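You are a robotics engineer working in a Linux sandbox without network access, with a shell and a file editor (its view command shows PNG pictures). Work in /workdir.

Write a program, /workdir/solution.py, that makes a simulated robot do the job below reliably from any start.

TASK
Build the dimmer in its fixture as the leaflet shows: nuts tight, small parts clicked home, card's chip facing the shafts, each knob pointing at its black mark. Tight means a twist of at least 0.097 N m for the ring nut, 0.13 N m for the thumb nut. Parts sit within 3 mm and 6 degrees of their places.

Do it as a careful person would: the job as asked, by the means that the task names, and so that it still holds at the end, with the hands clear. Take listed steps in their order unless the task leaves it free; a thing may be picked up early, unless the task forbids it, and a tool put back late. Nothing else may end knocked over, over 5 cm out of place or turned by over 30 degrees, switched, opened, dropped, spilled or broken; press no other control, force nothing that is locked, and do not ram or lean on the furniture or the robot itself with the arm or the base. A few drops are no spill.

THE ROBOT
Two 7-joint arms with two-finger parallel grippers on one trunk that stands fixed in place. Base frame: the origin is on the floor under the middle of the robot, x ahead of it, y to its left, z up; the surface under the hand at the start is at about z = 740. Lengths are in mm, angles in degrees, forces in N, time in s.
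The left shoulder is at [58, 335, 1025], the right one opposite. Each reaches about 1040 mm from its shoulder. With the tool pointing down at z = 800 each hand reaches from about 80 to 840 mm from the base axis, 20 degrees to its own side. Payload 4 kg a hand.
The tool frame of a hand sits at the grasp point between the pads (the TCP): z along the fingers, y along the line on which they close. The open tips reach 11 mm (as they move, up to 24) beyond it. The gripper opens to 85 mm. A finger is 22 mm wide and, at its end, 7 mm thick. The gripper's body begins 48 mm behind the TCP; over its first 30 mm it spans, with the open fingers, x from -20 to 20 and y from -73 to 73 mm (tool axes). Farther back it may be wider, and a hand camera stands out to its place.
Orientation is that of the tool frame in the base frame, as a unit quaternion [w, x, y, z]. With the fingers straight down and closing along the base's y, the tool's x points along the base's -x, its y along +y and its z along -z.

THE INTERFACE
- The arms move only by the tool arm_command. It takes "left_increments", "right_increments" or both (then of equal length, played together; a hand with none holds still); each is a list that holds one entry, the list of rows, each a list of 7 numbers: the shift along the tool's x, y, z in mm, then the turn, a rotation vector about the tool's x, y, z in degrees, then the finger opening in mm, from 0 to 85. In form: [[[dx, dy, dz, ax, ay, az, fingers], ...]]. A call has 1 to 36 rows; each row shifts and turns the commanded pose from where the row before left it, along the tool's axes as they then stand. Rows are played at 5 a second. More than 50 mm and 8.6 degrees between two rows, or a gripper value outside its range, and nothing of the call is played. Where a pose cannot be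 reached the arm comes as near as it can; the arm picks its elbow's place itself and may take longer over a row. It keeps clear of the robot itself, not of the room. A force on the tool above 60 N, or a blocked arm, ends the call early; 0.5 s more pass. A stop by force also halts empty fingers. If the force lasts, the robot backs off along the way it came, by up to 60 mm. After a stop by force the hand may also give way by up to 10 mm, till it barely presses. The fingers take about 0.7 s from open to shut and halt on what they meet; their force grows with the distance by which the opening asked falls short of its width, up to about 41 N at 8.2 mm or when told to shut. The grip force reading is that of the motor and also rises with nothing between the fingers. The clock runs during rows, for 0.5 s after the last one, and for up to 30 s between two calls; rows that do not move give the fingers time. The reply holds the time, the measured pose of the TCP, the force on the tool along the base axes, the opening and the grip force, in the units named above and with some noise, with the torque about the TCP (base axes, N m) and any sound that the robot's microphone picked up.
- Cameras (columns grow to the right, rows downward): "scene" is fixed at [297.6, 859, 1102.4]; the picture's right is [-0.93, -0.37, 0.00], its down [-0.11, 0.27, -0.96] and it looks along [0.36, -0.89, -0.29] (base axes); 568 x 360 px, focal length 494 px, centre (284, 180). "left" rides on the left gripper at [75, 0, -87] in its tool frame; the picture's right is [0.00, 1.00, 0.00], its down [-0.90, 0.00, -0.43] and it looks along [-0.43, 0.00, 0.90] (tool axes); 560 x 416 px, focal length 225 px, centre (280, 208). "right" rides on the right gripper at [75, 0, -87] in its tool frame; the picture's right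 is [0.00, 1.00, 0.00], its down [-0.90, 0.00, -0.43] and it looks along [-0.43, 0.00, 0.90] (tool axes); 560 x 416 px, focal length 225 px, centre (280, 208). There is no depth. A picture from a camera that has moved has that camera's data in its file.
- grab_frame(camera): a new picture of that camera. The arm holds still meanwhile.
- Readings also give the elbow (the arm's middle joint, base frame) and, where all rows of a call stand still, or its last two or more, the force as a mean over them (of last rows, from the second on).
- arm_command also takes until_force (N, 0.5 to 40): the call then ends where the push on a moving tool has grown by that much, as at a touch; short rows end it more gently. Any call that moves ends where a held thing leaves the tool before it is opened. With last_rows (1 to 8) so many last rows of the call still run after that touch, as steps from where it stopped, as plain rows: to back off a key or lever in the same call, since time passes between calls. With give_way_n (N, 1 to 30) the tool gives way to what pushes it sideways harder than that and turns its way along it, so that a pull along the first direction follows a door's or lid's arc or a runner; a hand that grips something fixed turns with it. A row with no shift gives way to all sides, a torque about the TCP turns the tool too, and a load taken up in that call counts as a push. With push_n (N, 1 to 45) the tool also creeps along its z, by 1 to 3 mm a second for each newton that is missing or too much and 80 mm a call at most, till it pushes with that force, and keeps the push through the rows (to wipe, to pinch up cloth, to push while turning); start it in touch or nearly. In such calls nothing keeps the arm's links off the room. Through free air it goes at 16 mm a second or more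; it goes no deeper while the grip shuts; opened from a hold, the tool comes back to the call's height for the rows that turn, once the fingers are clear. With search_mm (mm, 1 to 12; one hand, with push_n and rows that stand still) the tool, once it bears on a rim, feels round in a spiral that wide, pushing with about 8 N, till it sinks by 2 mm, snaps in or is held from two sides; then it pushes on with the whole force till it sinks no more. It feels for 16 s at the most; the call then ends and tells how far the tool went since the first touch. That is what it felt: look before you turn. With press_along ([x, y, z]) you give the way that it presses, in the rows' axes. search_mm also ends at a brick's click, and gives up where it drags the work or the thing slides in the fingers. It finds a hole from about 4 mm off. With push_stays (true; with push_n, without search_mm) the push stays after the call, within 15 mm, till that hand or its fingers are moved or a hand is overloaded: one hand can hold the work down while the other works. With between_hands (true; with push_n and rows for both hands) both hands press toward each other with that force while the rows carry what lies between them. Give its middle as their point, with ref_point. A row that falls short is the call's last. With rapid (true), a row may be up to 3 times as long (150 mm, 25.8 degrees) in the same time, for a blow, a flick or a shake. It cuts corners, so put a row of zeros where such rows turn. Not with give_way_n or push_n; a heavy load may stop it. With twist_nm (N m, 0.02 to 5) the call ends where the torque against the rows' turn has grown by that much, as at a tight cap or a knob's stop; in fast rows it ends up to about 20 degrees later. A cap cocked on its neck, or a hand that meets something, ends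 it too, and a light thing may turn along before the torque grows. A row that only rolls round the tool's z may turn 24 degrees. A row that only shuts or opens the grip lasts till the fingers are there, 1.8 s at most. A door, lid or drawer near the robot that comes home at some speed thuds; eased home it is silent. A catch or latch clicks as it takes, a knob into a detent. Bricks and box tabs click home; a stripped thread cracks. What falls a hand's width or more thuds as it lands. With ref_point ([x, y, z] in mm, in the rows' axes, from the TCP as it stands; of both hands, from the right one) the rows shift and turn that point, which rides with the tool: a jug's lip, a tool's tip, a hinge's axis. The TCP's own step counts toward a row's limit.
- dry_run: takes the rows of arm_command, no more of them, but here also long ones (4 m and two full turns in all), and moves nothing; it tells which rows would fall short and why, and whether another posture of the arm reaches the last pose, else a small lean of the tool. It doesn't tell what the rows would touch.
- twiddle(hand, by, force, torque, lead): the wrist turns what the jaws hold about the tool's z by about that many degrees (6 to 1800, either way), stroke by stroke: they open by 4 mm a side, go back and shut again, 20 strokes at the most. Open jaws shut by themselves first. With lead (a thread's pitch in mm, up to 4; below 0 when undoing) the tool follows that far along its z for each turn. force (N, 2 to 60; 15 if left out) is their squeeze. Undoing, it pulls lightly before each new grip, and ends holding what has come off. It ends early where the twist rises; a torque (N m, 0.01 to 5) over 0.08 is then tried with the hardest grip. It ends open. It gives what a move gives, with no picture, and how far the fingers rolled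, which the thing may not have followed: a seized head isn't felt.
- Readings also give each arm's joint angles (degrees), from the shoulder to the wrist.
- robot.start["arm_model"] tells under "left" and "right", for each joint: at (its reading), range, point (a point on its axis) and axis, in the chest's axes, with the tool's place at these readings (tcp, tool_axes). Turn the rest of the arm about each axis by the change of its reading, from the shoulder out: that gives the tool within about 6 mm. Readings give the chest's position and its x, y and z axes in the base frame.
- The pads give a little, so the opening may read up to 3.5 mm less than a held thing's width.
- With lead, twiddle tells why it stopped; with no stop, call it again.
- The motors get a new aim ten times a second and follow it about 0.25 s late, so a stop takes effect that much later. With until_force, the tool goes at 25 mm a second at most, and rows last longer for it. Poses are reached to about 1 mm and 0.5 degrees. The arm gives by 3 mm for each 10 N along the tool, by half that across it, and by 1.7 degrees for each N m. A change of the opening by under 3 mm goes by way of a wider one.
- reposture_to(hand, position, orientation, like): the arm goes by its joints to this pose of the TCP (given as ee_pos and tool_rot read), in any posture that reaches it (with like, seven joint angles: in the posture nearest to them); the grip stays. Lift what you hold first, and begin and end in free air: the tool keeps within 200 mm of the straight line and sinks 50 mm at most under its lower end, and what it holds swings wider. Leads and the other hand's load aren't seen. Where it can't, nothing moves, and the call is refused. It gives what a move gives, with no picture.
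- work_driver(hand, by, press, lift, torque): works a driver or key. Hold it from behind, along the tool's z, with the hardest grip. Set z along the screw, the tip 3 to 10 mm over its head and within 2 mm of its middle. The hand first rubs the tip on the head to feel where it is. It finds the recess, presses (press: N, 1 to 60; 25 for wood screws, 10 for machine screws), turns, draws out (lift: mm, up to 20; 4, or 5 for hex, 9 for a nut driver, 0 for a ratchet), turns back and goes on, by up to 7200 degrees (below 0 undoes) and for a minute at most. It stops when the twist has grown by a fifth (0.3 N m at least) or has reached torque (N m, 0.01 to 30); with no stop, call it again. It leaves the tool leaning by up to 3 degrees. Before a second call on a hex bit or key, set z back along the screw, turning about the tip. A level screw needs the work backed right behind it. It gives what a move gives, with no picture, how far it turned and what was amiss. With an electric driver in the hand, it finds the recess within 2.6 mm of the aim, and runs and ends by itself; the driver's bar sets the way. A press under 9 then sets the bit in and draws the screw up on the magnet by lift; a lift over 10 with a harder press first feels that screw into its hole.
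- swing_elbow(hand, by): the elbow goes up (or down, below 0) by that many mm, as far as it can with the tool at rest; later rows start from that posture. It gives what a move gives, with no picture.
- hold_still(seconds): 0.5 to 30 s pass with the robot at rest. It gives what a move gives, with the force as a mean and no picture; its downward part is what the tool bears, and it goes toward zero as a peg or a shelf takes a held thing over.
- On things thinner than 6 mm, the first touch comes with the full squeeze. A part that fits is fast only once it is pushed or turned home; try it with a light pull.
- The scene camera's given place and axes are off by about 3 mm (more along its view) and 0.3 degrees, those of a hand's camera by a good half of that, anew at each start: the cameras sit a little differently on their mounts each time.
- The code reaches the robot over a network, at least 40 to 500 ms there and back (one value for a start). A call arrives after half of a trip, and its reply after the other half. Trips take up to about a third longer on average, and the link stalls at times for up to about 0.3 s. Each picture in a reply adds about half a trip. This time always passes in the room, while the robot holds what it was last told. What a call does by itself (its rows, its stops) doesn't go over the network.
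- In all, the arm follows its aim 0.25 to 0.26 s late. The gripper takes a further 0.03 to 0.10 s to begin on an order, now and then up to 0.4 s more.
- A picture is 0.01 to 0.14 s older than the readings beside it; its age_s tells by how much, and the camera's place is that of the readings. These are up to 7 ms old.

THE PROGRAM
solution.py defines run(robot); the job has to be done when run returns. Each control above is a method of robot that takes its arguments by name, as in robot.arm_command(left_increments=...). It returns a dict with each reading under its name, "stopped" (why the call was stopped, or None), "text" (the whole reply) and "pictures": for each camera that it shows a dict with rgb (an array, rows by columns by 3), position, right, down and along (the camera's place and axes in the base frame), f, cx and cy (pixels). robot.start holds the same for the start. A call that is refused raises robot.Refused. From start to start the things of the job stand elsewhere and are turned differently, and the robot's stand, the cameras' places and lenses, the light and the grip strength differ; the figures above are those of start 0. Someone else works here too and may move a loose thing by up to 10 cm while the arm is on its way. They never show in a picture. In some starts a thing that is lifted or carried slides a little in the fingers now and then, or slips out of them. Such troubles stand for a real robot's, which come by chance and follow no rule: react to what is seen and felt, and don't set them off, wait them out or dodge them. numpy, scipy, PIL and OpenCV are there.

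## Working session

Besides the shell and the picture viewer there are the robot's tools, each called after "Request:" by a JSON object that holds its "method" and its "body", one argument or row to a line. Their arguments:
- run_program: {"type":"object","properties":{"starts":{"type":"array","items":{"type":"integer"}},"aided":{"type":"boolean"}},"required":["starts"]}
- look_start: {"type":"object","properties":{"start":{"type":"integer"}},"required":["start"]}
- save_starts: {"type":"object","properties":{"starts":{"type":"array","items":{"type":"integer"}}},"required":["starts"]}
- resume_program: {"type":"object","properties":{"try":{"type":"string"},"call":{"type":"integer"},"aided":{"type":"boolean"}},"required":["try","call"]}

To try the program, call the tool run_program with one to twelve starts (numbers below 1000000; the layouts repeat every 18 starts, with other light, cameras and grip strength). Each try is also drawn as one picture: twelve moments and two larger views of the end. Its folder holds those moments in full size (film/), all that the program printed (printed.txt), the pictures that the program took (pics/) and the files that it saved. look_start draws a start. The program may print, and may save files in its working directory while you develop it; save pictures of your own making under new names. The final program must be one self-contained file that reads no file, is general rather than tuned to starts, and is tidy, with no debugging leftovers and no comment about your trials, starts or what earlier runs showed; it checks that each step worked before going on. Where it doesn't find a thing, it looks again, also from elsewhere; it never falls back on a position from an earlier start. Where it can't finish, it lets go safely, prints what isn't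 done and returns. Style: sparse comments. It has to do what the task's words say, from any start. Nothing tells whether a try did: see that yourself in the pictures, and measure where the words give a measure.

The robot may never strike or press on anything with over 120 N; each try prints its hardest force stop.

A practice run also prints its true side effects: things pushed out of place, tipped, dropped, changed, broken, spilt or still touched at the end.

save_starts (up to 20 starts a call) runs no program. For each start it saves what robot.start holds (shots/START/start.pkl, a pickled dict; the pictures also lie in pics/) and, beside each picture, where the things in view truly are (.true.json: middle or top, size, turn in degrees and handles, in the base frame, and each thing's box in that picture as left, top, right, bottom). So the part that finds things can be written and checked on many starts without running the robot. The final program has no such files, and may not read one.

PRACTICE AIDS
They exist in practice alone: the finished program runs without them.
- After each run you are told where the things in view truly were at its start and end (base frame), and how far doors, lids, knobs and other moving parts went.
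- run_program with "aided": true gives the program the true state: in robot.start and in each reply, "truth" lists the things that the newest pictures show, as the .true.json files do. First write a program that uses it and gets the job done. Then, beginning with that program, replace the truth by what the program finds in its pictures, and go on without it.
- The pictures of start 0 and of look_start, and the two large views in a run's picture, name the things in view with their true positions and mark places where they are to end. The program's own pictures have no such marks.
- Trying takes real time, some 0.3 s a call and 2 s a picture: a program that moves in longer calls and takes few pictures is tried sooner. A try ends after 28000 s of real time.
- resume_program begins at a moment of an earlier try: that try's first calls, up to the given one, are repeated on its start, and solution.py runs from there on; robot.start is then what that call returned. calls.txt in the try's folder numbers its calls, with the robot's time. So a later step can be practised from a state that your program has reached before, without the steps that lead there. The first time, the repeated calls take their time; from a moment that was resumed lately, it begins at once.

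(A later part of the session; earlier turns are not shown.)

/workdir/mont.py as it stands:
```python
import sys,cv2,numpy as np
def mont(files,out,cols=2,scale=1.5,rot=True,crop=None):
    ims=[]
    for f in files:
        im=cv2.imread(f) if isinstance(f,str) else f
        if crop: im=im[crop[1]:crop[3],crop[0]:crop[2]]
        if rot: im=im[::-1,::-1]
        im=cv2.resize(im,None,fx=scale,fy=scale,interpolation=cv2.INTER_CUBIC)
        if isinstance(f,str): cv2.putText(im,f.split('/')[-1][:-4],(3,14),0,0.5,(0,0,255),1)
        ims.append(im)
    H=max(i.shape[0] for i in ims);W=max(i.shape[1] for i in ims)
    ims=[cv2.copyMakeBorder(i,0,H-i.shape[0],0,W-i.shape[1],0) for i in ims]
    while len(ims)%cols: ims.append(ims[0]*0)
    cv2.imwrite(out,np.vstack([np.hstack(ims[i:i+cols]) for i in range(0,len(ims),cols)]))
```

View /workdir/v/a.png

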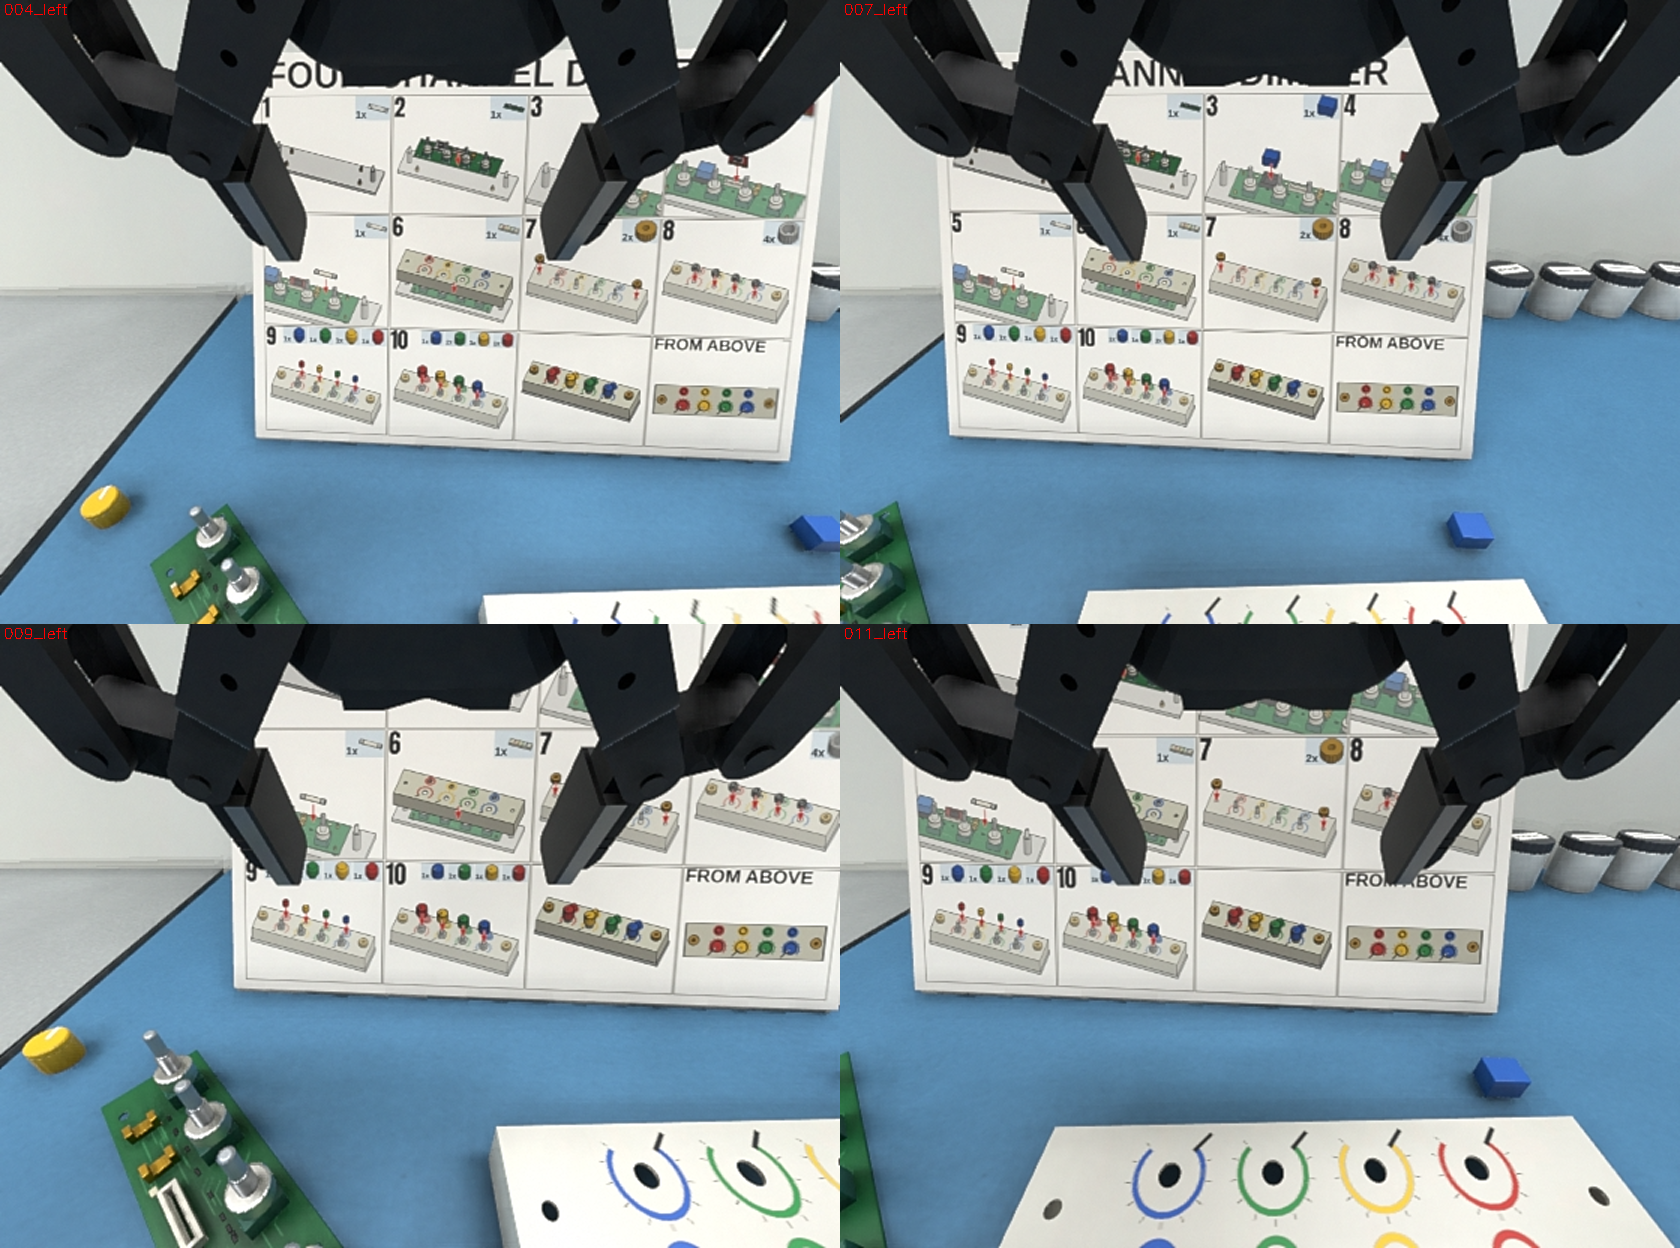

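```bash
cd /workdir; python3 -c "
from mont import *
P='runs/002_start0/pics/'
mont([P+f+'.png' for f in ['014_left','021_left','023_left','025_left','028_right','032_right']],'v/a.png')
mont([P+f+'.png' for f in ['004_left','007_left']],'v/b.png',cols=1,scale=4,crop=(0,110,400,360))
"
```

```text
(no output)
```

View /workdir/v/a.png

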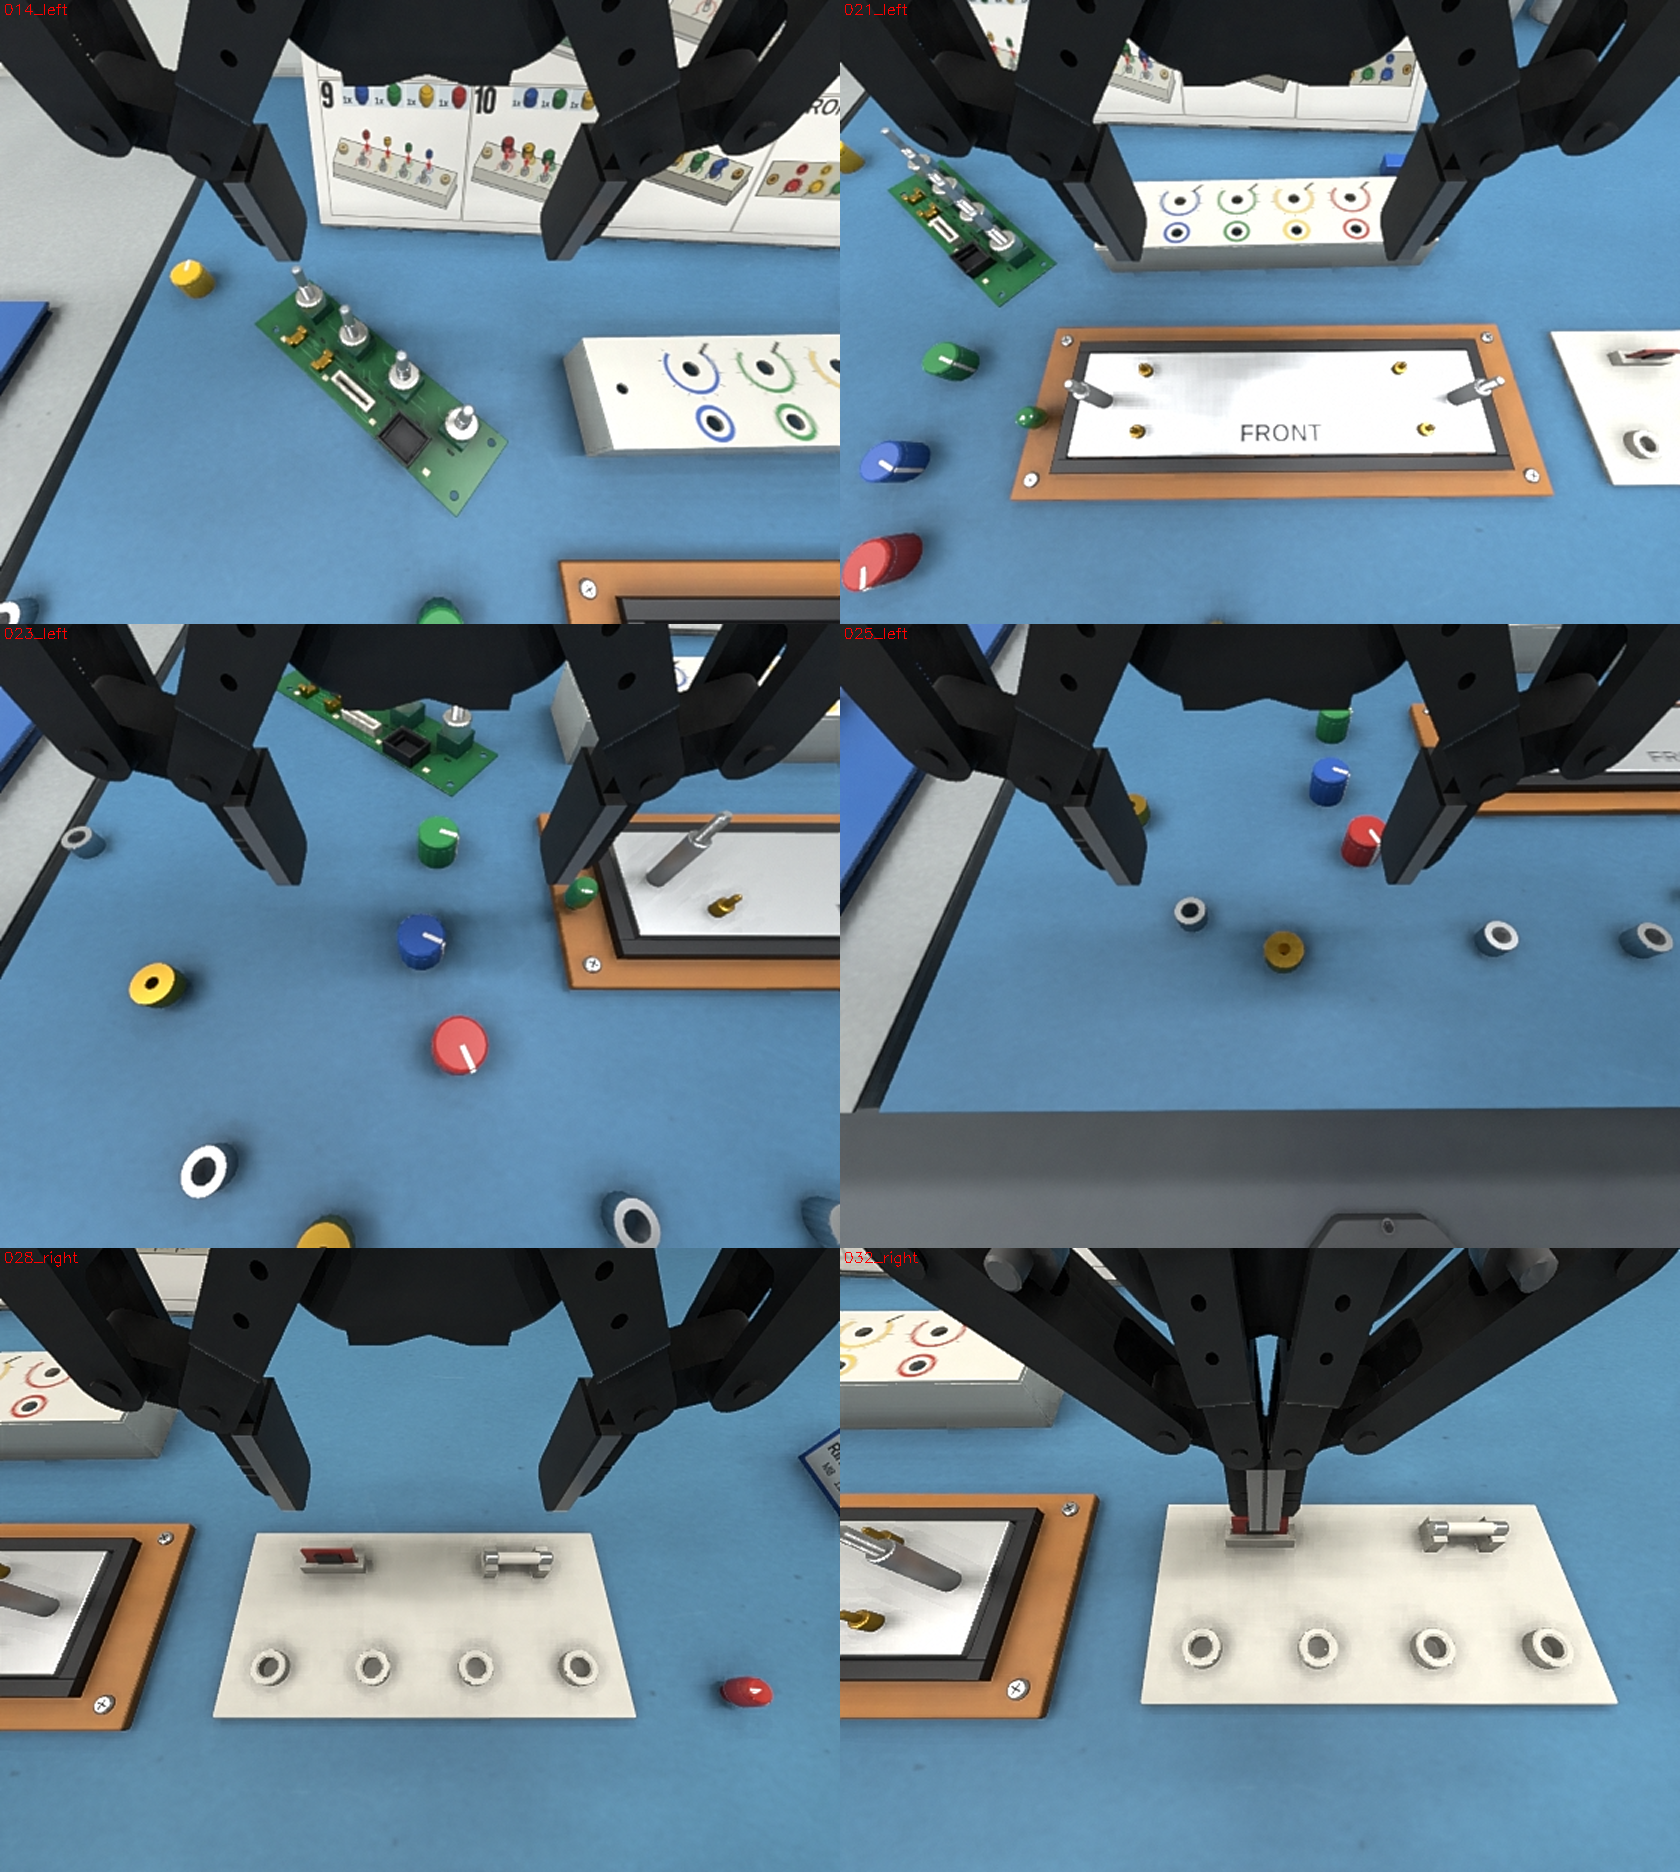

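```bash
cd /workdir; cat > truth.py <<'E'
import json
def truth(s):
    T={}
    for c in ['scene','left','right']:
        for t in json.load(open(f'/workdir/shots/{s}/pics/000_{c}.true.json'))['things']:
            T[(t['name'],tuple(t['centre']))]=t
    return list(T.values())
E
python3 - <<'E'
from truth import *
import numpy as np
def tilt(p,sh,R=728):
    r=np.hypot(p[0]-60,p[1]-sh)
    for t in range(0,60):
        a=np.radians(t)
        if np.hypot(r-309.5*np.sin(a),p[2]+309.5*np.cos(a)-1025)<=R: return t
for s in range(18):
    T=truth(s); o=[]
    for t in T:
        p=list(t['centre']); p[2]=765
        l,r=tilt(p,330),tilt(p,-330)
        if 'card' in t['name']:
            f=(p[0]-32,p[1]+235,795); o.insert(0,f"FIX {f[:2]} L{tilt(f,330)} R{tilt(f,-330)}")
        if min(l,r)>0: o.append(f"{t['name']} {p[:2]} y{t['yaw']} L{l} R{r}")
    print(s,' | '.join(o))
E
cat > solution.py <<'E'
import numpy as np, cv2, time, os, sys, pickle
from scipy.spatial.transform import Rotation as Rot
def q2R(q): return Rot.from_quat([q[1],q[2],q[3],q[0]]).as_matrix()
def down(yaw=0,pitch=0):
    return Rot.from_euler('z',yaw,degrees=True).as_matrix()@Rot.from_euler('y',-pitch,degrees=True).as_matrix()@np.diag([-1.,1,-1])
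def run(robot):
    st={'r':robot.start}; log=[]
    cmd={h:(np.array(robot.start[h+'_ee_pos']),q2R(robot.start[h+'_tool_rot'])) for h in ('left','right')}
    def rep(tag,h,r):
        p,R=cmd[h]
        print(tag,p.round(1),'err',(r[h+'_ee_pos']-p).round(1),Rot.from_matrix(R.T@q2R(r[h+'_tool_rot'])).as_rotvec(degrees=True).round(2),r['t'],r['stopped'],r[h+'_joint angles'][3],r[h+'_joint angles'][6],r[h+'_force'])
    def go(h,p,R,w=85):
        p0,R0=cmd[h]; p=np.array(p,float)
        rv=Rot.from_matrix(R0.T@R).as_rotvec(degrees=True); d=p-p0
        n=int(max(1,np.ceil(np.linalg.norm(d)/40),np.ceil(np.linalg.norm(rv)/8)))
        rows=[];Rc=R0
        for i in range(n):
            rows.append([*(Rc.T@d/n),*(rv/n),w]); Rc=Rc@Rot.from_rotvec(rv/n,degrees=True).as_matrix()
        r=robot.arm_command(**{h+'_increments':[rows]}); st['r']=r; cmd[h]=(p,R); rep('go',h,r)
        return r
    def pic(h,tag=''):
        r=robot.grab_frame(camera=h); a=st['r']
        log.append(dict(h=h,tag=tag,pic=r['pictures'][h],pos=a[h+'_ee_pos'],rot=a[h+'_tool_rot'],w=a[h+'_width'],cmd=cmd[h]))
        return r
    def hold(h,s=0.5):
        r=robot.hold_still(seconds=s); st['r']=r; rep('  hold',h,r)
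    h='left'
    go(h,[640,0,900],down(0)); hold(h); hold(h,2); pic(h,'fix')
    for d in [.3,.6,.9,1.2,.9,.6,.3,0]:
        go(h,[640+d,d,900+d],down(0))
    for yaw in (45,90,135,180):
        go(h,[640,0,880],down(yaw)); hold(h); pic(h,'fix')
    go(h,[640,0,880],down(90))
    go(h,[640,0,860],down(0,25)); hold(h); pic(h,'fix')
    go(h,[620,0,860],down(0,-15)); hold(h); pic(h,'fix')
    for y in (-80,0,80):
        go(h,[660,y,830],down(0,0)); hold(h); pic(h,'fix')
    go(h,[700,80,830],down(0,30)); hold(h); pic(h,'fix')
    go(h,[660,80,790],down(0,40)); hold(h); pic(h,'fix')
    go(h,[660,80,850],down(0,20))
    go(h,[790,40,810],down(0,25)); hold(h); pic(h,'cover')
    go(h,[790,-40,810],down(0,25)); hold(h); pic(h,'cover')
    go(h,[830,0,850],down(0,30)); hold(h); pic(h,'cover')
    go(h,[760,231,860],down(0,10)); hold(h); pic(h,'board')
    go(h,[770,231,830],down(-25,15)); hold(h); pic(h,'board')
    go(h,[770,200,820],down(-25,35)); hold(h); pic(h,'board')
    go(h,[790,270,820],down(-25,35)); hold(h); pic(h,'board')
    go(h,[760,231,830],down(49,0)); hold(h); pic(h,'board')
    go(h,[750,250,830],down(139,0)); hold(h); pic(h,'board')
    go(h,[730,290,830],down(139,0)); hold(h); pic(h,'board')
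    go(h,[610,200,830],down(60,0))
    go(h,[600,200,785],down(0,0)); hold(h); pic(h,'knob')
    go(h,[600,200,785],down(0,35)); hold(h); pic(h,'knob')
    go(h,[520,250,775],down(0,0)); hold(h); pic(h,'nut')
    go(h,[530,250,775],down(0,35)); hold(h); pic(h,'nut')
    go(h,[535,40,785],down(0,35)); hold(h); pic(h,'lens')
    go(h,[535,30,785],down(0,0)); hold(h); pic(h,'lens')
    go(h,[500,250,1000],down(0,0))
    h='right'
    go(h,[640,0,900],down(0)); hold(h); pic(h,'fix')
    for yaw in (-60,-120,-179):
        go(h,[640,0,880],down(yaw)); hold(h); pic(h,'fix')
    go(h,[640,0,880],down(-90))
    go(h,[640,0,860],down(0,25)); hold(h); pic(h,'fix')
    go(h,[820,-111,810],down(0,30)); hold(h); pic(h,'relay')
    go(h,[850,-111,800],down(20,30)); hold(h); pic(h,'relay')
    go(h,[664,-235,810],down(0,0))
    go(h,[664,-235,785],down(0,0)); hold(h); pic(h,'card')
    go(h,[675,-235,785],down(0,35)); hold(h); pic(h,'card')
    go(h,[675,-325,785],down(0,35)); hold(h); pic(h,'fuse')
    go(h,[675,-325,785],down(0,0)); hold(h); pic(h,'fuse')
    go(h,[664,-280,800],down(-90,0)); hold(h); pic(h,'tray')
    go(h,[664,-280,800],down(-179,0)); hold(h); pic(h,'tray')
    pickle.dump(log,open('log.pkl','wb'))
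E
```

```text
Traceback (most recent call last):
  File "<stdin>", line 15, in <module>
TypeError: '<' not supported between instances of 'NoneType' and 'int'
```

Request:
{"method": "run_program", "body": {
  "starts": [0]
}}

```text
start 0: the program ran to its end; ended at 168 s after 138 calls; force stops 0; side effects: none; picture: runs/003_start0/film.png
truly, at the start (base frame, mm): dimmer board middle [781.0, 231.0, 764.0], turned 49.0 degrees; dimmer cover middle [766.0, -4.0, 755.0], turned 91.0 degrees; blue relay middle [829.0, -111.0, 749.0], turned 87.0 degrees; red driver card middle [664.0, -235.0, 753.0], turned -90.0 degrees; ceramic fuse middle [664.0, -325.0, 755.0], turned -90.0 degrees; ring nut middle [669.0, 379.0, 744.0], turned -116.0 degrees; red knob middle [565.0, 186.0, 749.0], turned -22.0 degrees; red lamp lens middle [605.0, -415.0, 749.0], turned -179.0 degrees; ring nut middle [525.0, 273.0, 744.0], turned -61.0 degrees; yellow knob middle [848.0, 357.0, 749.0], turned 140.0 degrees; yellow lamp lens middle [535.0, 22.0, 749.0], turned -60.0 degrees; ring nut middle [510.0, 131.0, 744.0], turned -62.0 degrees; green knob middle [666.0, 192.0, 749.0], turned 24.0 degrees; green lamp lens middle [631.0, 128.0, 755.0], turned 157.0 degrees; ring nut middle [509.0, 62.0, 744.0], turned -36.0 degrees; blue knob middle [610.0, 200.0, 749.0], turned 20.0 degrees
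truly, at the end (base frame, mm): dimmer board middle [781.0, 231.0, 764.0], turned 49.0 degrees; dimmer cover middle [766.0, -4.0, 755.0], turned 91.0 degrees; blue relay middle [829.0, -111.0, 749.0], turned 87.0 degrees; red driver card middle [664.0, -235.0, 753.0], turned -90.0 degrees; ceramic fuse middle [664.0, -325.0, 755.0], turned -90.0 degrees; ring nut middle [669.0, 379.0, 744.0], turned -116.0 degrees; red knob middle [565.0, 186.0, 749.0], turned -22.0 degrees; red lamp lens middle [605.0, -415.0, 749.0], turned -179.0 degrees; ring nut middle [525.0, 273.0, 744.0], turned -61.0 degrees; yellow knob middle [848.0, 357.0, 749.0], turned 140.0 degrees; yellow lamp lens middle [535.0, 22.0, 749.0], turned -60.0 degrees; ring nut middle [510.0, 131.0, 744.0], turned -62.0 degrees; green knob middle [666.0, 192.0, 749.0], turned 24.0 degrees; green lamp lens middle [631.0, 128.0, 755.0], turned 157.0 degrees; ring nut middle [509.0, 62.0, 744.0], turned -36.0 degrees; blue knob middle [610.0, 200.0, 749.0], turned 20.0 degrees
 0.3, -0.2]
go [640.   0. 880.] err [-0.1  0.7  0.8] [0.1  0.06 0.1 ] 124.1 None 40.9 19.1 [0.4, -0.6, -0.1]
  hold [640.   0. 880.] err [-0.1  0.3  0.3] [ 0.2   0.11 -0.  ] 125.3 None 40.9 19.2 [-0.5, 0.4, 0.2]
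go [640.   0. 880.] err [-0.4  0.2  0.9] [0.11 0.   0.08] 127.7 None 41.3 -36.1 [0.1, -0.4, 1.0]
  hold [640.   0. 880.] err [ 0.1 -0.3  0.9] [ 0.    0.   -0.03] 128.9 None 41.3 -35.9 [-0.2, 0.4, -0.4]
go [640.   0. 880.] err [ 0.2  0.2 -0.9] [ 0.16 -0.32  0.  ] 132.3 None 40.5 47.9 [0.5, 0.2, -0.2]
go [640.   0. 860.] err [-0.5 -0.2 -0.5] [-0.02  0.29 -0.11] 135.4 None 78.3 103.7 [-0.1, -0.1, 0.0]
  hold [640.   0. 860.] err [-0.4 -0.3 -0.6] [0.   0.29 0.  ] 136.5 None 78.2 103.6 [0.0, -0.4, 0.3]
go [ 820. -111.  810.] err [-0.5  0.4  0.4] [0.   0.45 0.  ] 138.6 None 56.2 126.1 [-0.5, 1.2, -0.2]
  hold [ 820. -111.  810.] err [-0.8  0.2  0.3] [ 0.11  0.2  -0.03] 139.8 None 56.6 125.6 [-0.3, 0.7, 1.3]
go [ 850. -111.  800.] err [ 0.4  0.3 -0.4] [ 0.04 -0.13  0.07] 141.6 None 48.9 156.5 [-0.6, 0.2, 0.5]
  hold [ 850. -111.  800.] err [ 0.2  0.5 -0.6] [ 0.14 -0.11  0.04] 142.8 None 49.0 156.4 [0.1, -0.4, -0.2]
go [ 664. -235.  810.] err [-2.7  2.4  0.1] [-0.23  0.11  0.11] 145.0 None 65.4 141.9 [-0.1, -0.1, -0.7]
go [ 664. -235.  785.] err [-1.9  2.9 -0.9] [-0.11  0.23  0.  ] 146.1 None 66.0 141.4 [-0.2, -0.4, 0.5]
  hold [ 664. -235.  785.] err [-1.8  2.5 -0.8] [-0.11  0.11  0.  ] 147.2 None 66.1 141.4 [-0.4, -0.4, -0.7]
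go [ 675. -235.  785.] err [-0.1  0.6 -0.4] [-0.18  0.31  0.18] 149.6 None 105.3 74.1 [0.8, -0.1, -0.2]
  hold [ 675. -235.  785.] err [-0.1  0.6 -0.7] [-0.18  0.45  0.18] 150.7 None 105.3 74.1 [-0.1, 0.5, 0.1]
go [ 675. -325.  785.] err [ 0.9  2.1 -0.7] [-0.18  0.45  0.18] 153.0 None 107.1 76.4 [0.1, -0.3, -0.2]
  hold [ 675. -325.  785.] err [ 1.   1.8 -0.4] [-0.18  0.31  0.18] 154.1 None 107.1 76.4 [-0.7, 0.0, 0.2]
go [ 675. -325.  785.] err [ 0.1  0.7 -0.2] [ 0.   -0.23 -0.11] 157.5 None 65.2 152.3 [-0.8, -0.4, -0.3]
  hold [ 675. -325.  785.] err [ 0.1  0.8 -0.2] [ 0.11 -0.23 -0.11] 158.7 None 65.2 152.3 [-0.3, -0.5, 0.2]
go [ 664. -280.  800.] err [ 0.9  0.5 -0.6] [ 0.24 -0.08  0.  ] 162.0 None 66.7 66.7 [-0.2, 0.3, -0.1]
  hold [ 664. -280.  800.] err [ 0.8  0.2 -0.7] [ 0.24 -0.08 -0.08] 163.1 None 66.7 66.9 [-0.3, 0.6, -0.5]
go [ 664. -280.  800.] err [-0.3  0.4 -0.4] [0.23 0.   0.31] 166.4 None 67.9 -9.9 [1.0, 0.2, -0.2]
  hold [ 664. -280.  800.] err [-0.3 -0.4 -0.7] [0.23 0.   0.2 ] 167.5 None 67.9 -9.7 [-1.5, 0.1, -0.2]
```

```bash
cd /workdir; cut -c1-130 runs/003_start0/printed.txt | head -75; python3 - <<'E'
from truth import *
import numpy as np
def tilt(p,sh,R=728):
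    r=np.hypot(p[0]-60,p[1]-sh)
    for t in range(0,60):
        a=np.radians(t)
        if np.hypot(r-309.5*np.sin(a),p[2]+309.5*np.cos(a)-1025)<=R: return t
    return 99
for s in range(18):
    T=truth(s); o=[]
    for t in T:
        p=list(t['centre']); p[2]=765
        l,r=tilt(p,330),tilt(p,-330)
        if 'card' in t['name']:
            f=(p[0]-32,p[1]+235,795); o.insert(0,f"FIX {f[:2]} L{tilt(f,330)} R{tilt(f,-330)}")
        if min(l,r)>0: o.append(f"{t['name'].replace('dimmer ','').replace('lamp ','')} {int(p[0])},{int(p[1])} y{int(t['yaw'])} L{l} R{r}")
    print(s,' | '.join(o))
E
```

```text
go [640.   0. 900.] err [ 0.3 -0.6  1. ] [-0.11  0.11  0.  ] 2.2 None 38.0 138.8 [-0.2, -0.7, -0.4]
  hold [640.   0. 900.] err [ 0.2 -0.1  0.9] [0. 0. 0.] 3.5 None 38.6 138.6 [0.2, 0.2, -0.1]
  hold [640.   0. 900.] err [ 0.3 -0.1  1. ] [0. 0. 0.] 6.1 None 38.6 138.6 [0.2, -0.4, -0.1]
go [6.403e+02 3.000e-01 9.003e+02] err [1.  0.2 0.8] [0. 0. 0.] 7.2 None 38.3 138.8 [-0.3, -0.1, 0.3]
go [6.406e+02 6.000e-01 9.006e+02] err [ 0.6 -0.1  0.4] [0. 0. 0.] 8.1 None 38.3 138.8 [0.9, 1.0, 0.9]
go [6.409e+02 9.000e-01 9.009e+02] err [ 1.3 -0.1  0.2] [0. 0. 0.] 8.9 None 38.0 139.0 [-0.3, 0.2, 0.1]
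go [641.2   1.2 901.2] err [ 0.9 -0.4 -0.2] [0. 0. 0.] 9.8 None 38.0 139.0 [-0.7, -0.2, -0.1]
go [6.409e+02 9.000e-01 9.009e+02] err [ 0.7 -0.2  0.4] [0. 0. 0.] 10.6 None 38.3 138.8 [0.2, 0.3, 0.1]
go [6.406e+02 6.000e-01 9.006e+02] err [ 0.1 -0.1  0. ] [0. 0. 0.] 11.5 None 38.5 138.7 [0.1, -0.1, -0.5]
go [6.403e+02 3.000e-01 9.003e+02] err [ 0.1 -1.  -1. ] [0. 0. 0.] 12.3 None 38.5 138.6 [1.0, 0.1, -0.6]
go [640.   0. 900.] err [ 0.6 -0.5 -0.5] [0. 0. 0.] 13.2 None 38.5 138.6 [0.2, 0.7, 0.9]
go [640.   0. 880.] err [1.1 0.2 0.1] [0.17 0.19 0.08] 15.2 None 41.1 95.7 [-0.2, -0.6, 0.4]
  hold [640.   0. 880.] err [1.2 0.  0.1] [0.17 0.19 0.08] 16.4 None 41.1 95.7 [0.2, 1.4, 0.0]
go [640.   0. 880.] err [ 0.3 -0.8  1. ] [-0.   -0.16  0.08] 18.5 None 41.0 53.2 [0.0, 0.4, 0.1]
  hold [640.   0. 880.] err [ 0.1 -0.5  0.5] [-0.   -0.16  0.32] 19.6 None 41.1 53.4 [0.6, -0.7, 0.2]
go [640.   0. 880.] err [ 0.  -0.1  0.2] [-0.26 -0.02  0.03] 21.7 None 41.4 11.2 [0.0, 1.2, -1.0]
  hold [640.   0. 880.] err [ 0.1 -0.1  0.3] [-0.26 -0.02  0.03] 22.8 None 41.4 11.3 [-1.0, -0.2, -1.3]
go [640.   0. 880.] err [ 1.   0.3 -0.8] [-0.   -0.23  0.11] 24.9 None 41.2 -30.6 [-0.3, 0.4, -0.2]
  hold [640.   0. 880.] err [ 1.2  0.1 -0.1] [-0.11 -0.23  0.34] 26.1 None 41.2 -30.4 [0.4, 0.7, -0.6]
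go [640.   0. 880.] err [ 1.5 -0.  -0.1] [ 0.24 -0.08  0.16] 29.4 None 41.2 52.9 [-0.4, 0.6, 1.3]
go [640.   0. 860.] err [0.5 0.8 0. ] [0.14 0.04 0.09] 32.4 None 78.8 109.5 [0.0, 0.1, 0.7]
  hold [640.   0. 860.] err [ 0.4 -0.7 -0.7] [0.02 0.04 0.11] 33.6 None 78.6 109.4 [0.0, 0.7, 0.5]
go [620.   0. 860.] err [ 1.1 -0.6  0. ] [ 0.   -0.07  0.  ] 36.0 None 6.7 148.5 [-0.3, 0.7, -0.7]
  hold [620.   0. 860.] err [ 1.  -0.2 -0.3] [-0.11 -0.05 -0.01] 37.1 None 6.6 148.4 [0.8, -0.5, 0.0]
go [660. -80. 830.] err [-0.2 -0.5  0.2] [ 0.34 -0.11 -0.11] 39.5 None 3.5 144.4 [-0.7, 0.6, -1.0]
  hold [660. -80. 830.] err [-0.2 -0.5  0.1] [ 0.34 -0.11 -0.11] 40.7 None 3.5 144.4 [0.1, -0.6, -0.3]
go [660.   0. 830.] err [-0.7 -3.3  2.3] [0.11 0.   0.  ] 43.0 None 37.4 140.7 [0.4, -0.6, -0.1]
  hold [660.   0. 830.] err [-0.6 -3.3  2.3] [0.11 0.   0.  ] 44.2 None 37.4 140.7 [-0.6, 0.5, -0.4]
go [660.  80. 830.] err [-1.5 -0.3  2.5] [0.11 0.   0.  ] 46.2 None 52.4 143.2 [-0.4, 0.1, -0.9]
  hold [660.  80. 830.] err [-1.5 -0.4  2.5] [0.11 0.   0.  ] 47.4 None 52.3 143.2 [-0.2, 0.2, 0.4]
go [700.  80. 830.] err [ 0.6  0.2 -0.3] [0.03 0.34 0.11] 49.2 None 83.2 113.9 [0.6, 0.5, -0.2]
  hold [700.  80. 830.] err [ 0.6  0.3 -0.2] [-0.08  0.34  0.14] 50.4 None 83.3 113.8 [1.1, -0.4, -0.2]
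go [660.  80. 790.] err [1.  0.2 1.5] [-0.04  0.23 -0.11] 52.6 None 102.0 76.0 [-0.3, -0.5, -1.2]
  hold [660.  80. 790.] err [1.1 0.3 1.3] [-0.04  0.38 -0.11] 53.8 None 101.9 75.9 [0.4, -0.2, 0.0]
go [660.  80. 850.] err [ 0.6 -0.3 -0.2] [-0.09 -0.04  0.13] 56.0 None 79.4 121.9 [-0.8, -0.4, -0.5]
go [790.  40. 810.] err [ 0.3  0.4 -1.1] [ 0.   -0.07  0.  ] 58.2 None 48.9 131.7 [-0.1, 0.0, -0.1]
  hold [790.  40. 810.] err [ 0.2  0.4 -1.4] [ 0.   -0.07  0.  ] 59.4 None 48.9 131.6 [-0.3, 0.0, 0.6]
go [790. -40. 810.] err [-1.6 -1.4 -1.9] [-0.11  0.04  0.02] 60.8 None 31.2 133.5 [0.7, -0.2, -0.4]
  hold [790. -40. 810.] err [-1.4 -1.  -0.7] [0.   0.04 0.  ] 62.0 None 31.7 133.3 [0.4, 0.3, 0.4]
go [830.   0. 850.] err [ 0.9  0.6 -0.2] [ 0.11 -0.02 -0.03] 64.2 None 32.8 135.9 [0.2, 0.1, -0.7]
  hold [830.   0. 850.] err [ 0.9  0.5 -0.3] [ 0.11 -0.02 -0.03] 65.4 None 32.7 135.9 [0.2, 0.2, 0.1]
go [760. 231. 860.] err [ 0.5 -0.3 -0.1] [ 0.26 -0.21  0.32] 67.7 None 48.9 155.8 [-0.4, 0.0, 0.5]
  hold [760. 231. 860.] err [ 0.8  0.7 -0.7] [-0.1  -0.1   0.12] 68.8 None 48.5 155.0 [0.0, 0.1, -0.1]
go [770. 231. 830.] err [-0.3 -1.3  1.2] [-0.07  0.2   0.28] 70.6 None 55.1 175.4 [-0.1, 0.3, 0.8]
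  hold [770. 231. 830.] err [ 0.5 -0.1  0.2] [-0.1   0.19  0.06] 71.7 None 54.9 175.4 [0.6, 0.8, -0.1]
go [770. 200. 820.] err [-0.3 -0.8  0. ] [-0.01  0.06 -0.04] 73.6 None 82.0 146.7 [-0.1, 0.2, -0.1]
  hold [770. 200. 820.] err [-0.2 -1.1  0.2] [-0.01  0.06 -0.04] 74.7 None 81.9 146.8 [-0.5, 0.0, 0.4]
go [790. 270. 820.] err [ 0.5 -2.7 -0.9] [ 0.24  0.02 -0.  ] 76.0 None 77.3 161.4 [0.9, -0.3, 1.1]
  hold [790. 270. 820.] err [ 1.1 -1.4 -0.5] [-0.03 -0.05 -0.04] 77.2 None 77.3 161.2 [0.2, 0.4, -0.3]
go [760. 231. 830.] err [ 0.8 -0.9 -0.7] [ 0.21  0.1  -0.03] 80.3 None 25.3 112.9 [0.2, 1.3, -1.1]
  hold [760. 231. 830.] err [ 0.9 -0.9 -0.5] [0.21 0.1  0.07] 81.5 None 25.3 113.0 [0.0, 0.4, 0.7]
go [750. 250. 830.] err [ 0.  -0.2 -0.6] [ 0.11 -0.04  0.11] 84.8 None 32.7 23.8 [-0.1, -0.8, -0.1]
  hold [750. 250. 830.] err [-0.2 -0.5 -1. ] [ 0.17 -0.19  0.22] 85.9 None 32.7 24.0 [0.2, 0.1, 0.4]
go [730. 290. 830.] err [ 0.7 -1.1 -0.3] [ 0.11 -0.04  0.33] 87.2 None 43.5 24.0 [0.2, 0.2, 0.6]
  hold [730. 290. 830.] err [ 0.8 -1.  -0.6] [ 0.07 -0.15  0.22] 88.4 None 43.3 24.0 [0.7, -0.9, 0.5]
go [610. 200. 830.] err [ 0.7 -1.7  0.9] [-0.14 -0.21 -0.1 ] 91.3 None 76.0 74.9 [-0.4, -0.3, 0.1]
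go [600. 200. 785.] err [ 0.2 -0.7  0. ] [0.   0.11 0.11] 93.6 None 80.3 127.0 [-0.4, -0.5, 0.3]
  hold [600. 200. 785.] err [ 0.4 -0.8  0.3] [ 0.    0.   -0.11] 94.7 None 80.2 126.9 [-0.4, -0.4, -0.2]
go [600. 200. 785.] err [ 0.5 -1.3  1. ] [-0.07  0.31  0.14] 97.0 None 117.1 63.7 [0.0, -0.6, 0.1]
  hold [600. 200. 785.] err [ 0.5 -0.9  0.7] [-0.22  0.31  0.07] 98.2 None 117.1 63.7 [0.5, -0.6, -0.7]
go [520. 250. 775.] err [ 0.4 -0.6  1.3] [ 0.34 -0.11  0.23] 100.3 None 100.5 121.9 [0.4, -0.1, 0.9]
  hold [520. 250. 775.] err [ 0.4 -0.5  1.3] [0.   0.11 0.23] 101.4 None 100.2 121.8 [1.0, -0.5, -0.5]
go [530. 250. 775.] err [ 0.5 -1.3  0.8] [ 0.22  0.09 -0.07] 103.9 None 132.6 52.6 [0.6, -0.9, 1.1]
  hold [530. 250. 775.] err [ 0.5 -0.9  0.4] [ 0.11  0.09 -0.03] 105.1 None 132.6 52.6 [-1.3, -0.7, 0.1]
go [535.  40. 785.] err [-0.5 -2.6  0.4] [-0.03  0.09 -0.11] 107.2 None 111.2 55.0 [-0.4, 0.0, -0.1]
  hold [535.  40. 785.] err [-0.2 -1.9  0.5] [ 0.11  0.09 -0.03] 108.3 None 111.4 54.9 [0.6, -0.4, -0.4]
go [535.  30. 785.] err [ 0.3 -1.  -0.1] [0.23 0.23 0.  ] 110.4 None 78.5 108.1 [0.5, 0.1, 0.4]
  hold [535.  30. 785.] err [ 0.4 -1.   0. ] [0.23 0.11 0.  ] 111.5 None 78.6 108.0 [0.4, 0.7, 0.9]
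go [ 500.  250. 1000.] err [-0.7 -2.5  0.1] [0.23 0.   0.  ] 114.2 None 87.4 128.0 [-0.4, 0.0, 0.0]
go [640.   0. 900.] err [-0.2 -1.7  0.5] [ 0.   -0.11  0.  ] 116.7 None 39.0 134.7 [-1.0, -0.2, -0.8]
  hold [640.   0. 900.] err [-0.3 -1.6  0.2] [ 0.   -0.11  0.11] 117.8 None 39.2 134.6 [-0.5, 0.0, -0.6]
go [640.   0. 880.] err [-0.1 -0.9  0.2] [-0.11 -0.2   0.1 ] 120.3 None 41.5 76.0 [-0.6, -0.9, -0.7]
  hold [640.   0. 880.] err [ 0.  -1.   0.5] [-0.27 -0.24 -0.16] 121.4 None 41.5 76.2 [-0.4, 0.3, -0.2]
go [640.   0. 880.] err [-0.1  0.7  0.8] [0.1  0.06 0.1 ] 124.1 None 40.9 19.1 [0.4, -0.6, -0.1]
  hold [640.   0. 880.] err [-0.1  0.3  0.3] [ 0.2   0.11 -0.  ] 125.3 None 40.9 19.2 [-0.5, 0.4, 0.2]
0 FIX (632.0, 0.0) L0 R0 | board 781,231 y49 L1 R37 | cover 766,-4 y91 L11 R10 | blue relay 829,-111 y87 L31 R14 | yellow knob 848,357 y140 L12 R99
1 FIX (632.0, 0.0) L0 R0 | board 786,139 y6 L5 R27 | cover 784,-100 y54 L22 R7 | blue relay 801,-315 y-5 L58 R3
2 FIX (632.0, -50.0) L0 R0 | cover 770,-68 y-72 L17 R6 | red lens 879,-299 y102 L99 R18
3 FIX (732.0, 0.0) L5 R5 | board 879,247 y-35 L19 R99 | cover 898,-93 y-73 L44 R28
4 FIX (682.0, 0.0) L0 R0 | board 850,329 y-124 L12 R99 | cover 803,-161 y-80 L32 R7 | red knob 812,159 y-128 L9 R34
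5 FIX (682.0, 0.0) L0 R0 | board 832,239 y86 L10 R49 | cover 825,18 y-122 L19 R22 | yellow lens 874,-147 y-44 L45 R21
6 FIX (682.0, -50.0) L1 R0 | board 839,82 y-57 L17 R30 | cover 816,-150 y83 L33 R10
7 FIX (632.0, 50.0) L0 R0 | board 811,154 y-46 L9 R33 | cover 772,-162 y-89 L27 R1
8 FIX (632.0, 50.0) L0 R0 | board 822,297 y-100 L7 R99 | cover 797,49 y-86 L12 R20
9 FIX (582.0, 0.0) L0 R0 | cover 756,56 y-72 L5 R13
10 FIX (632.0, -50.0) L0 R0 | board 773,160 y53 L2 R27 | cover 778,-176 y87 L30 R2
11 FIX (682.0, 50.0) L0 R1 | board 829,248 y-81 L9 R50 | cover 836,18 y-99 L21 R24 | blue relay 843,-165 y-30 L40 R14 | red lens 896,-202 y64 L99 R23
12 FIX (582.0, 50.0) L0 R0
13 FIX (532.0, 50.0) L0 R0 | board 825,303 y75 L8 R99
14 FIX (632.0, 50.0) L0 R0 | board 824,348 y170 L8 R99 | yellow lens 775,-97 y-116 L20 R5
15 FIX (582.0, -100.0) L0 R0 | board 750,64 y67 L3 R13
16 FIX (582.0, -50.0) L0 R0
17 FIX (632.0, 50.0) L0 R0 | red lens 820,-159 y24 L35 R10 | yellow lens 817,-275 y29 L53 R7
```

```bash
cd /workdir; cat > dev.py <<'E'
import pickle,numpy as np,cv2
from scipy.spatial.transform import Rotation as Rot
from mont import mont
def q2R(q): return Rot.from_quat([q[1],q[2],q[3],q[0]]).as_matrix()
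def proj(p,X):
    d=np.asarray(X,float)-p['position']; z=d@p['along']
    return np.stack([p['cx']+p['f']*(d@p['right'])/z,p['cy']+p['f']*(d@p['down'])/z],-1)
def crop(p,X,r,size=420):
    u=proj(p,X); z=(np.array(X)-p['position'])@p['along']; rp=r*p['f']/z; s=size/(2*rp)
    M=np.array([[-s,0,size/2+s*u[0]],[0,-s,size/2+s*u[1]]])
    return cv2.warpAffine(p['rgb'][...,::-1],M,(size,size),flags=cv2.INTER_CUBIC)
E
python3 -c "
from dev import *
L=pickle.load(open('runs/003_start0/log.pkl','rb'))
print([(i,l['tag']) for i,l in enumerate(L)])
for l in L[:5]:
    p=l['pic'];R=q2R(np.array(l['rot'])); print(R.T@(p['position']-l['pos']), R.T@p['along'],R.T@p['right'],p['position'],p['along'])
ims=[crop(l['pic'],[781,231,755],100,560) for l in L if l['tag']=='board'][1:]
mont(ims,'v/a.png',cols=3,scale=1,rot=False)
ims=[]
for l in L:
    t=l['tag']
    if t=='knob': ims.append(crop(l['pic'],[610,200,749],22,336))
    if t=='nut': ims+= [crop(l['pic'],[525,273,744],18,336),crop(l['pic'],[502,232,744],18,336)]
    if t=='lens': ims.append(crop(l['pic'],[535,22,749],18,336))
    if t=='relay': ims.append(crop(l['pic'],[829,-111,749],22,336))
    if t in('card','tray'): ims.append(crop(l['pic'],[664,-235,753],22,336))
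    if t in('fuse','tray'): ims.append(crop(l['pic'],[664,-325,753],25,336))
ims+=[crop(L[10]['pic'],[635,90,770],40,336),crop(L[11]['pic'],[635,90,770],40,336)]
mont(ims,'v/b.png',cols=5,scale=1,rot=False)
"
```

```text
[(0, 'fix'), (1, 'fix'), (2, 'fix'), (3, 'fix'), (4, 'fix'), (5, 'fix'), (6, 'fix'), (7, 'fix'), (8, 'fix'), (9, 'fix'), (10, 'fix'), (11, 'fix'), (12, 'cover'), (13, 'cover'), (14, 'cover'), (15, 'board'), (16, 'board'), (17, 'board'), (18, 'board'), (19, 'board'), (20, 'board'), (21, 'board'), (22, 'knob'), (23, 'knob'), (24, 'nut'), (25, 'nut'), (26, 'lens'), (27, 'lens'), (28, 'fix'), (29, 'fix'), (30, 'fix'), (31, 'fix'), (32, 'fix'), (33, 'relay'), (34, 'relay'), (35, 'card'), (36, 'card'), (37, 'fuse'), (38, 'fuse'), (39, 'tray'), (40, 'tray')]
[ 75.6   0.3 -87.6] [-0.4298  0.      0.903 ] [-4.e-04  1.e+00 -2.e-04] [5.647e+02 2.000e-01 9.886e+02] [ 0.4298  0.     -0.903 ]
[ 75.25201965   0.63005877 -87.94860184] [-4.29088316e-01  1.88075782e-04  9.03259454e-01] [-0.00189859  0.99999487 -0.00113927] [587.5 -52.3 968.3] [ 0.3034  0.2991 -0.9047]
[ 74.75606917   0.4763619  -87.71181905] [-0.43034766  0.001342    0.902621  ] [ 4.54361474e-04  1.00001342e+00 -1.19328764e-03] [639.2 -75.5 968. ] [ 0.0011  0.4329 -0.9014]
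[ 74.78418443   0.35433246 -87.72291723] [-0.43076611 -0.00154941  0.90243817] [-7.80478775e-04  9.99995241e-01  1.26014173e-03] [693. -53. 968.] [-0.3064  0.3032 -0.9023]
[ 7.47503785e+01  2.57482395e-02 -8.77993750e+01] [-4.30499575e-01 -7.09728264e-04  9.02626989e-01] [0.00110085 1.00001099 0.00120761] [ 7.163e+02 -2.000e-01  9.674e+02] [-0.4341  0.0015 -0.9009]
```

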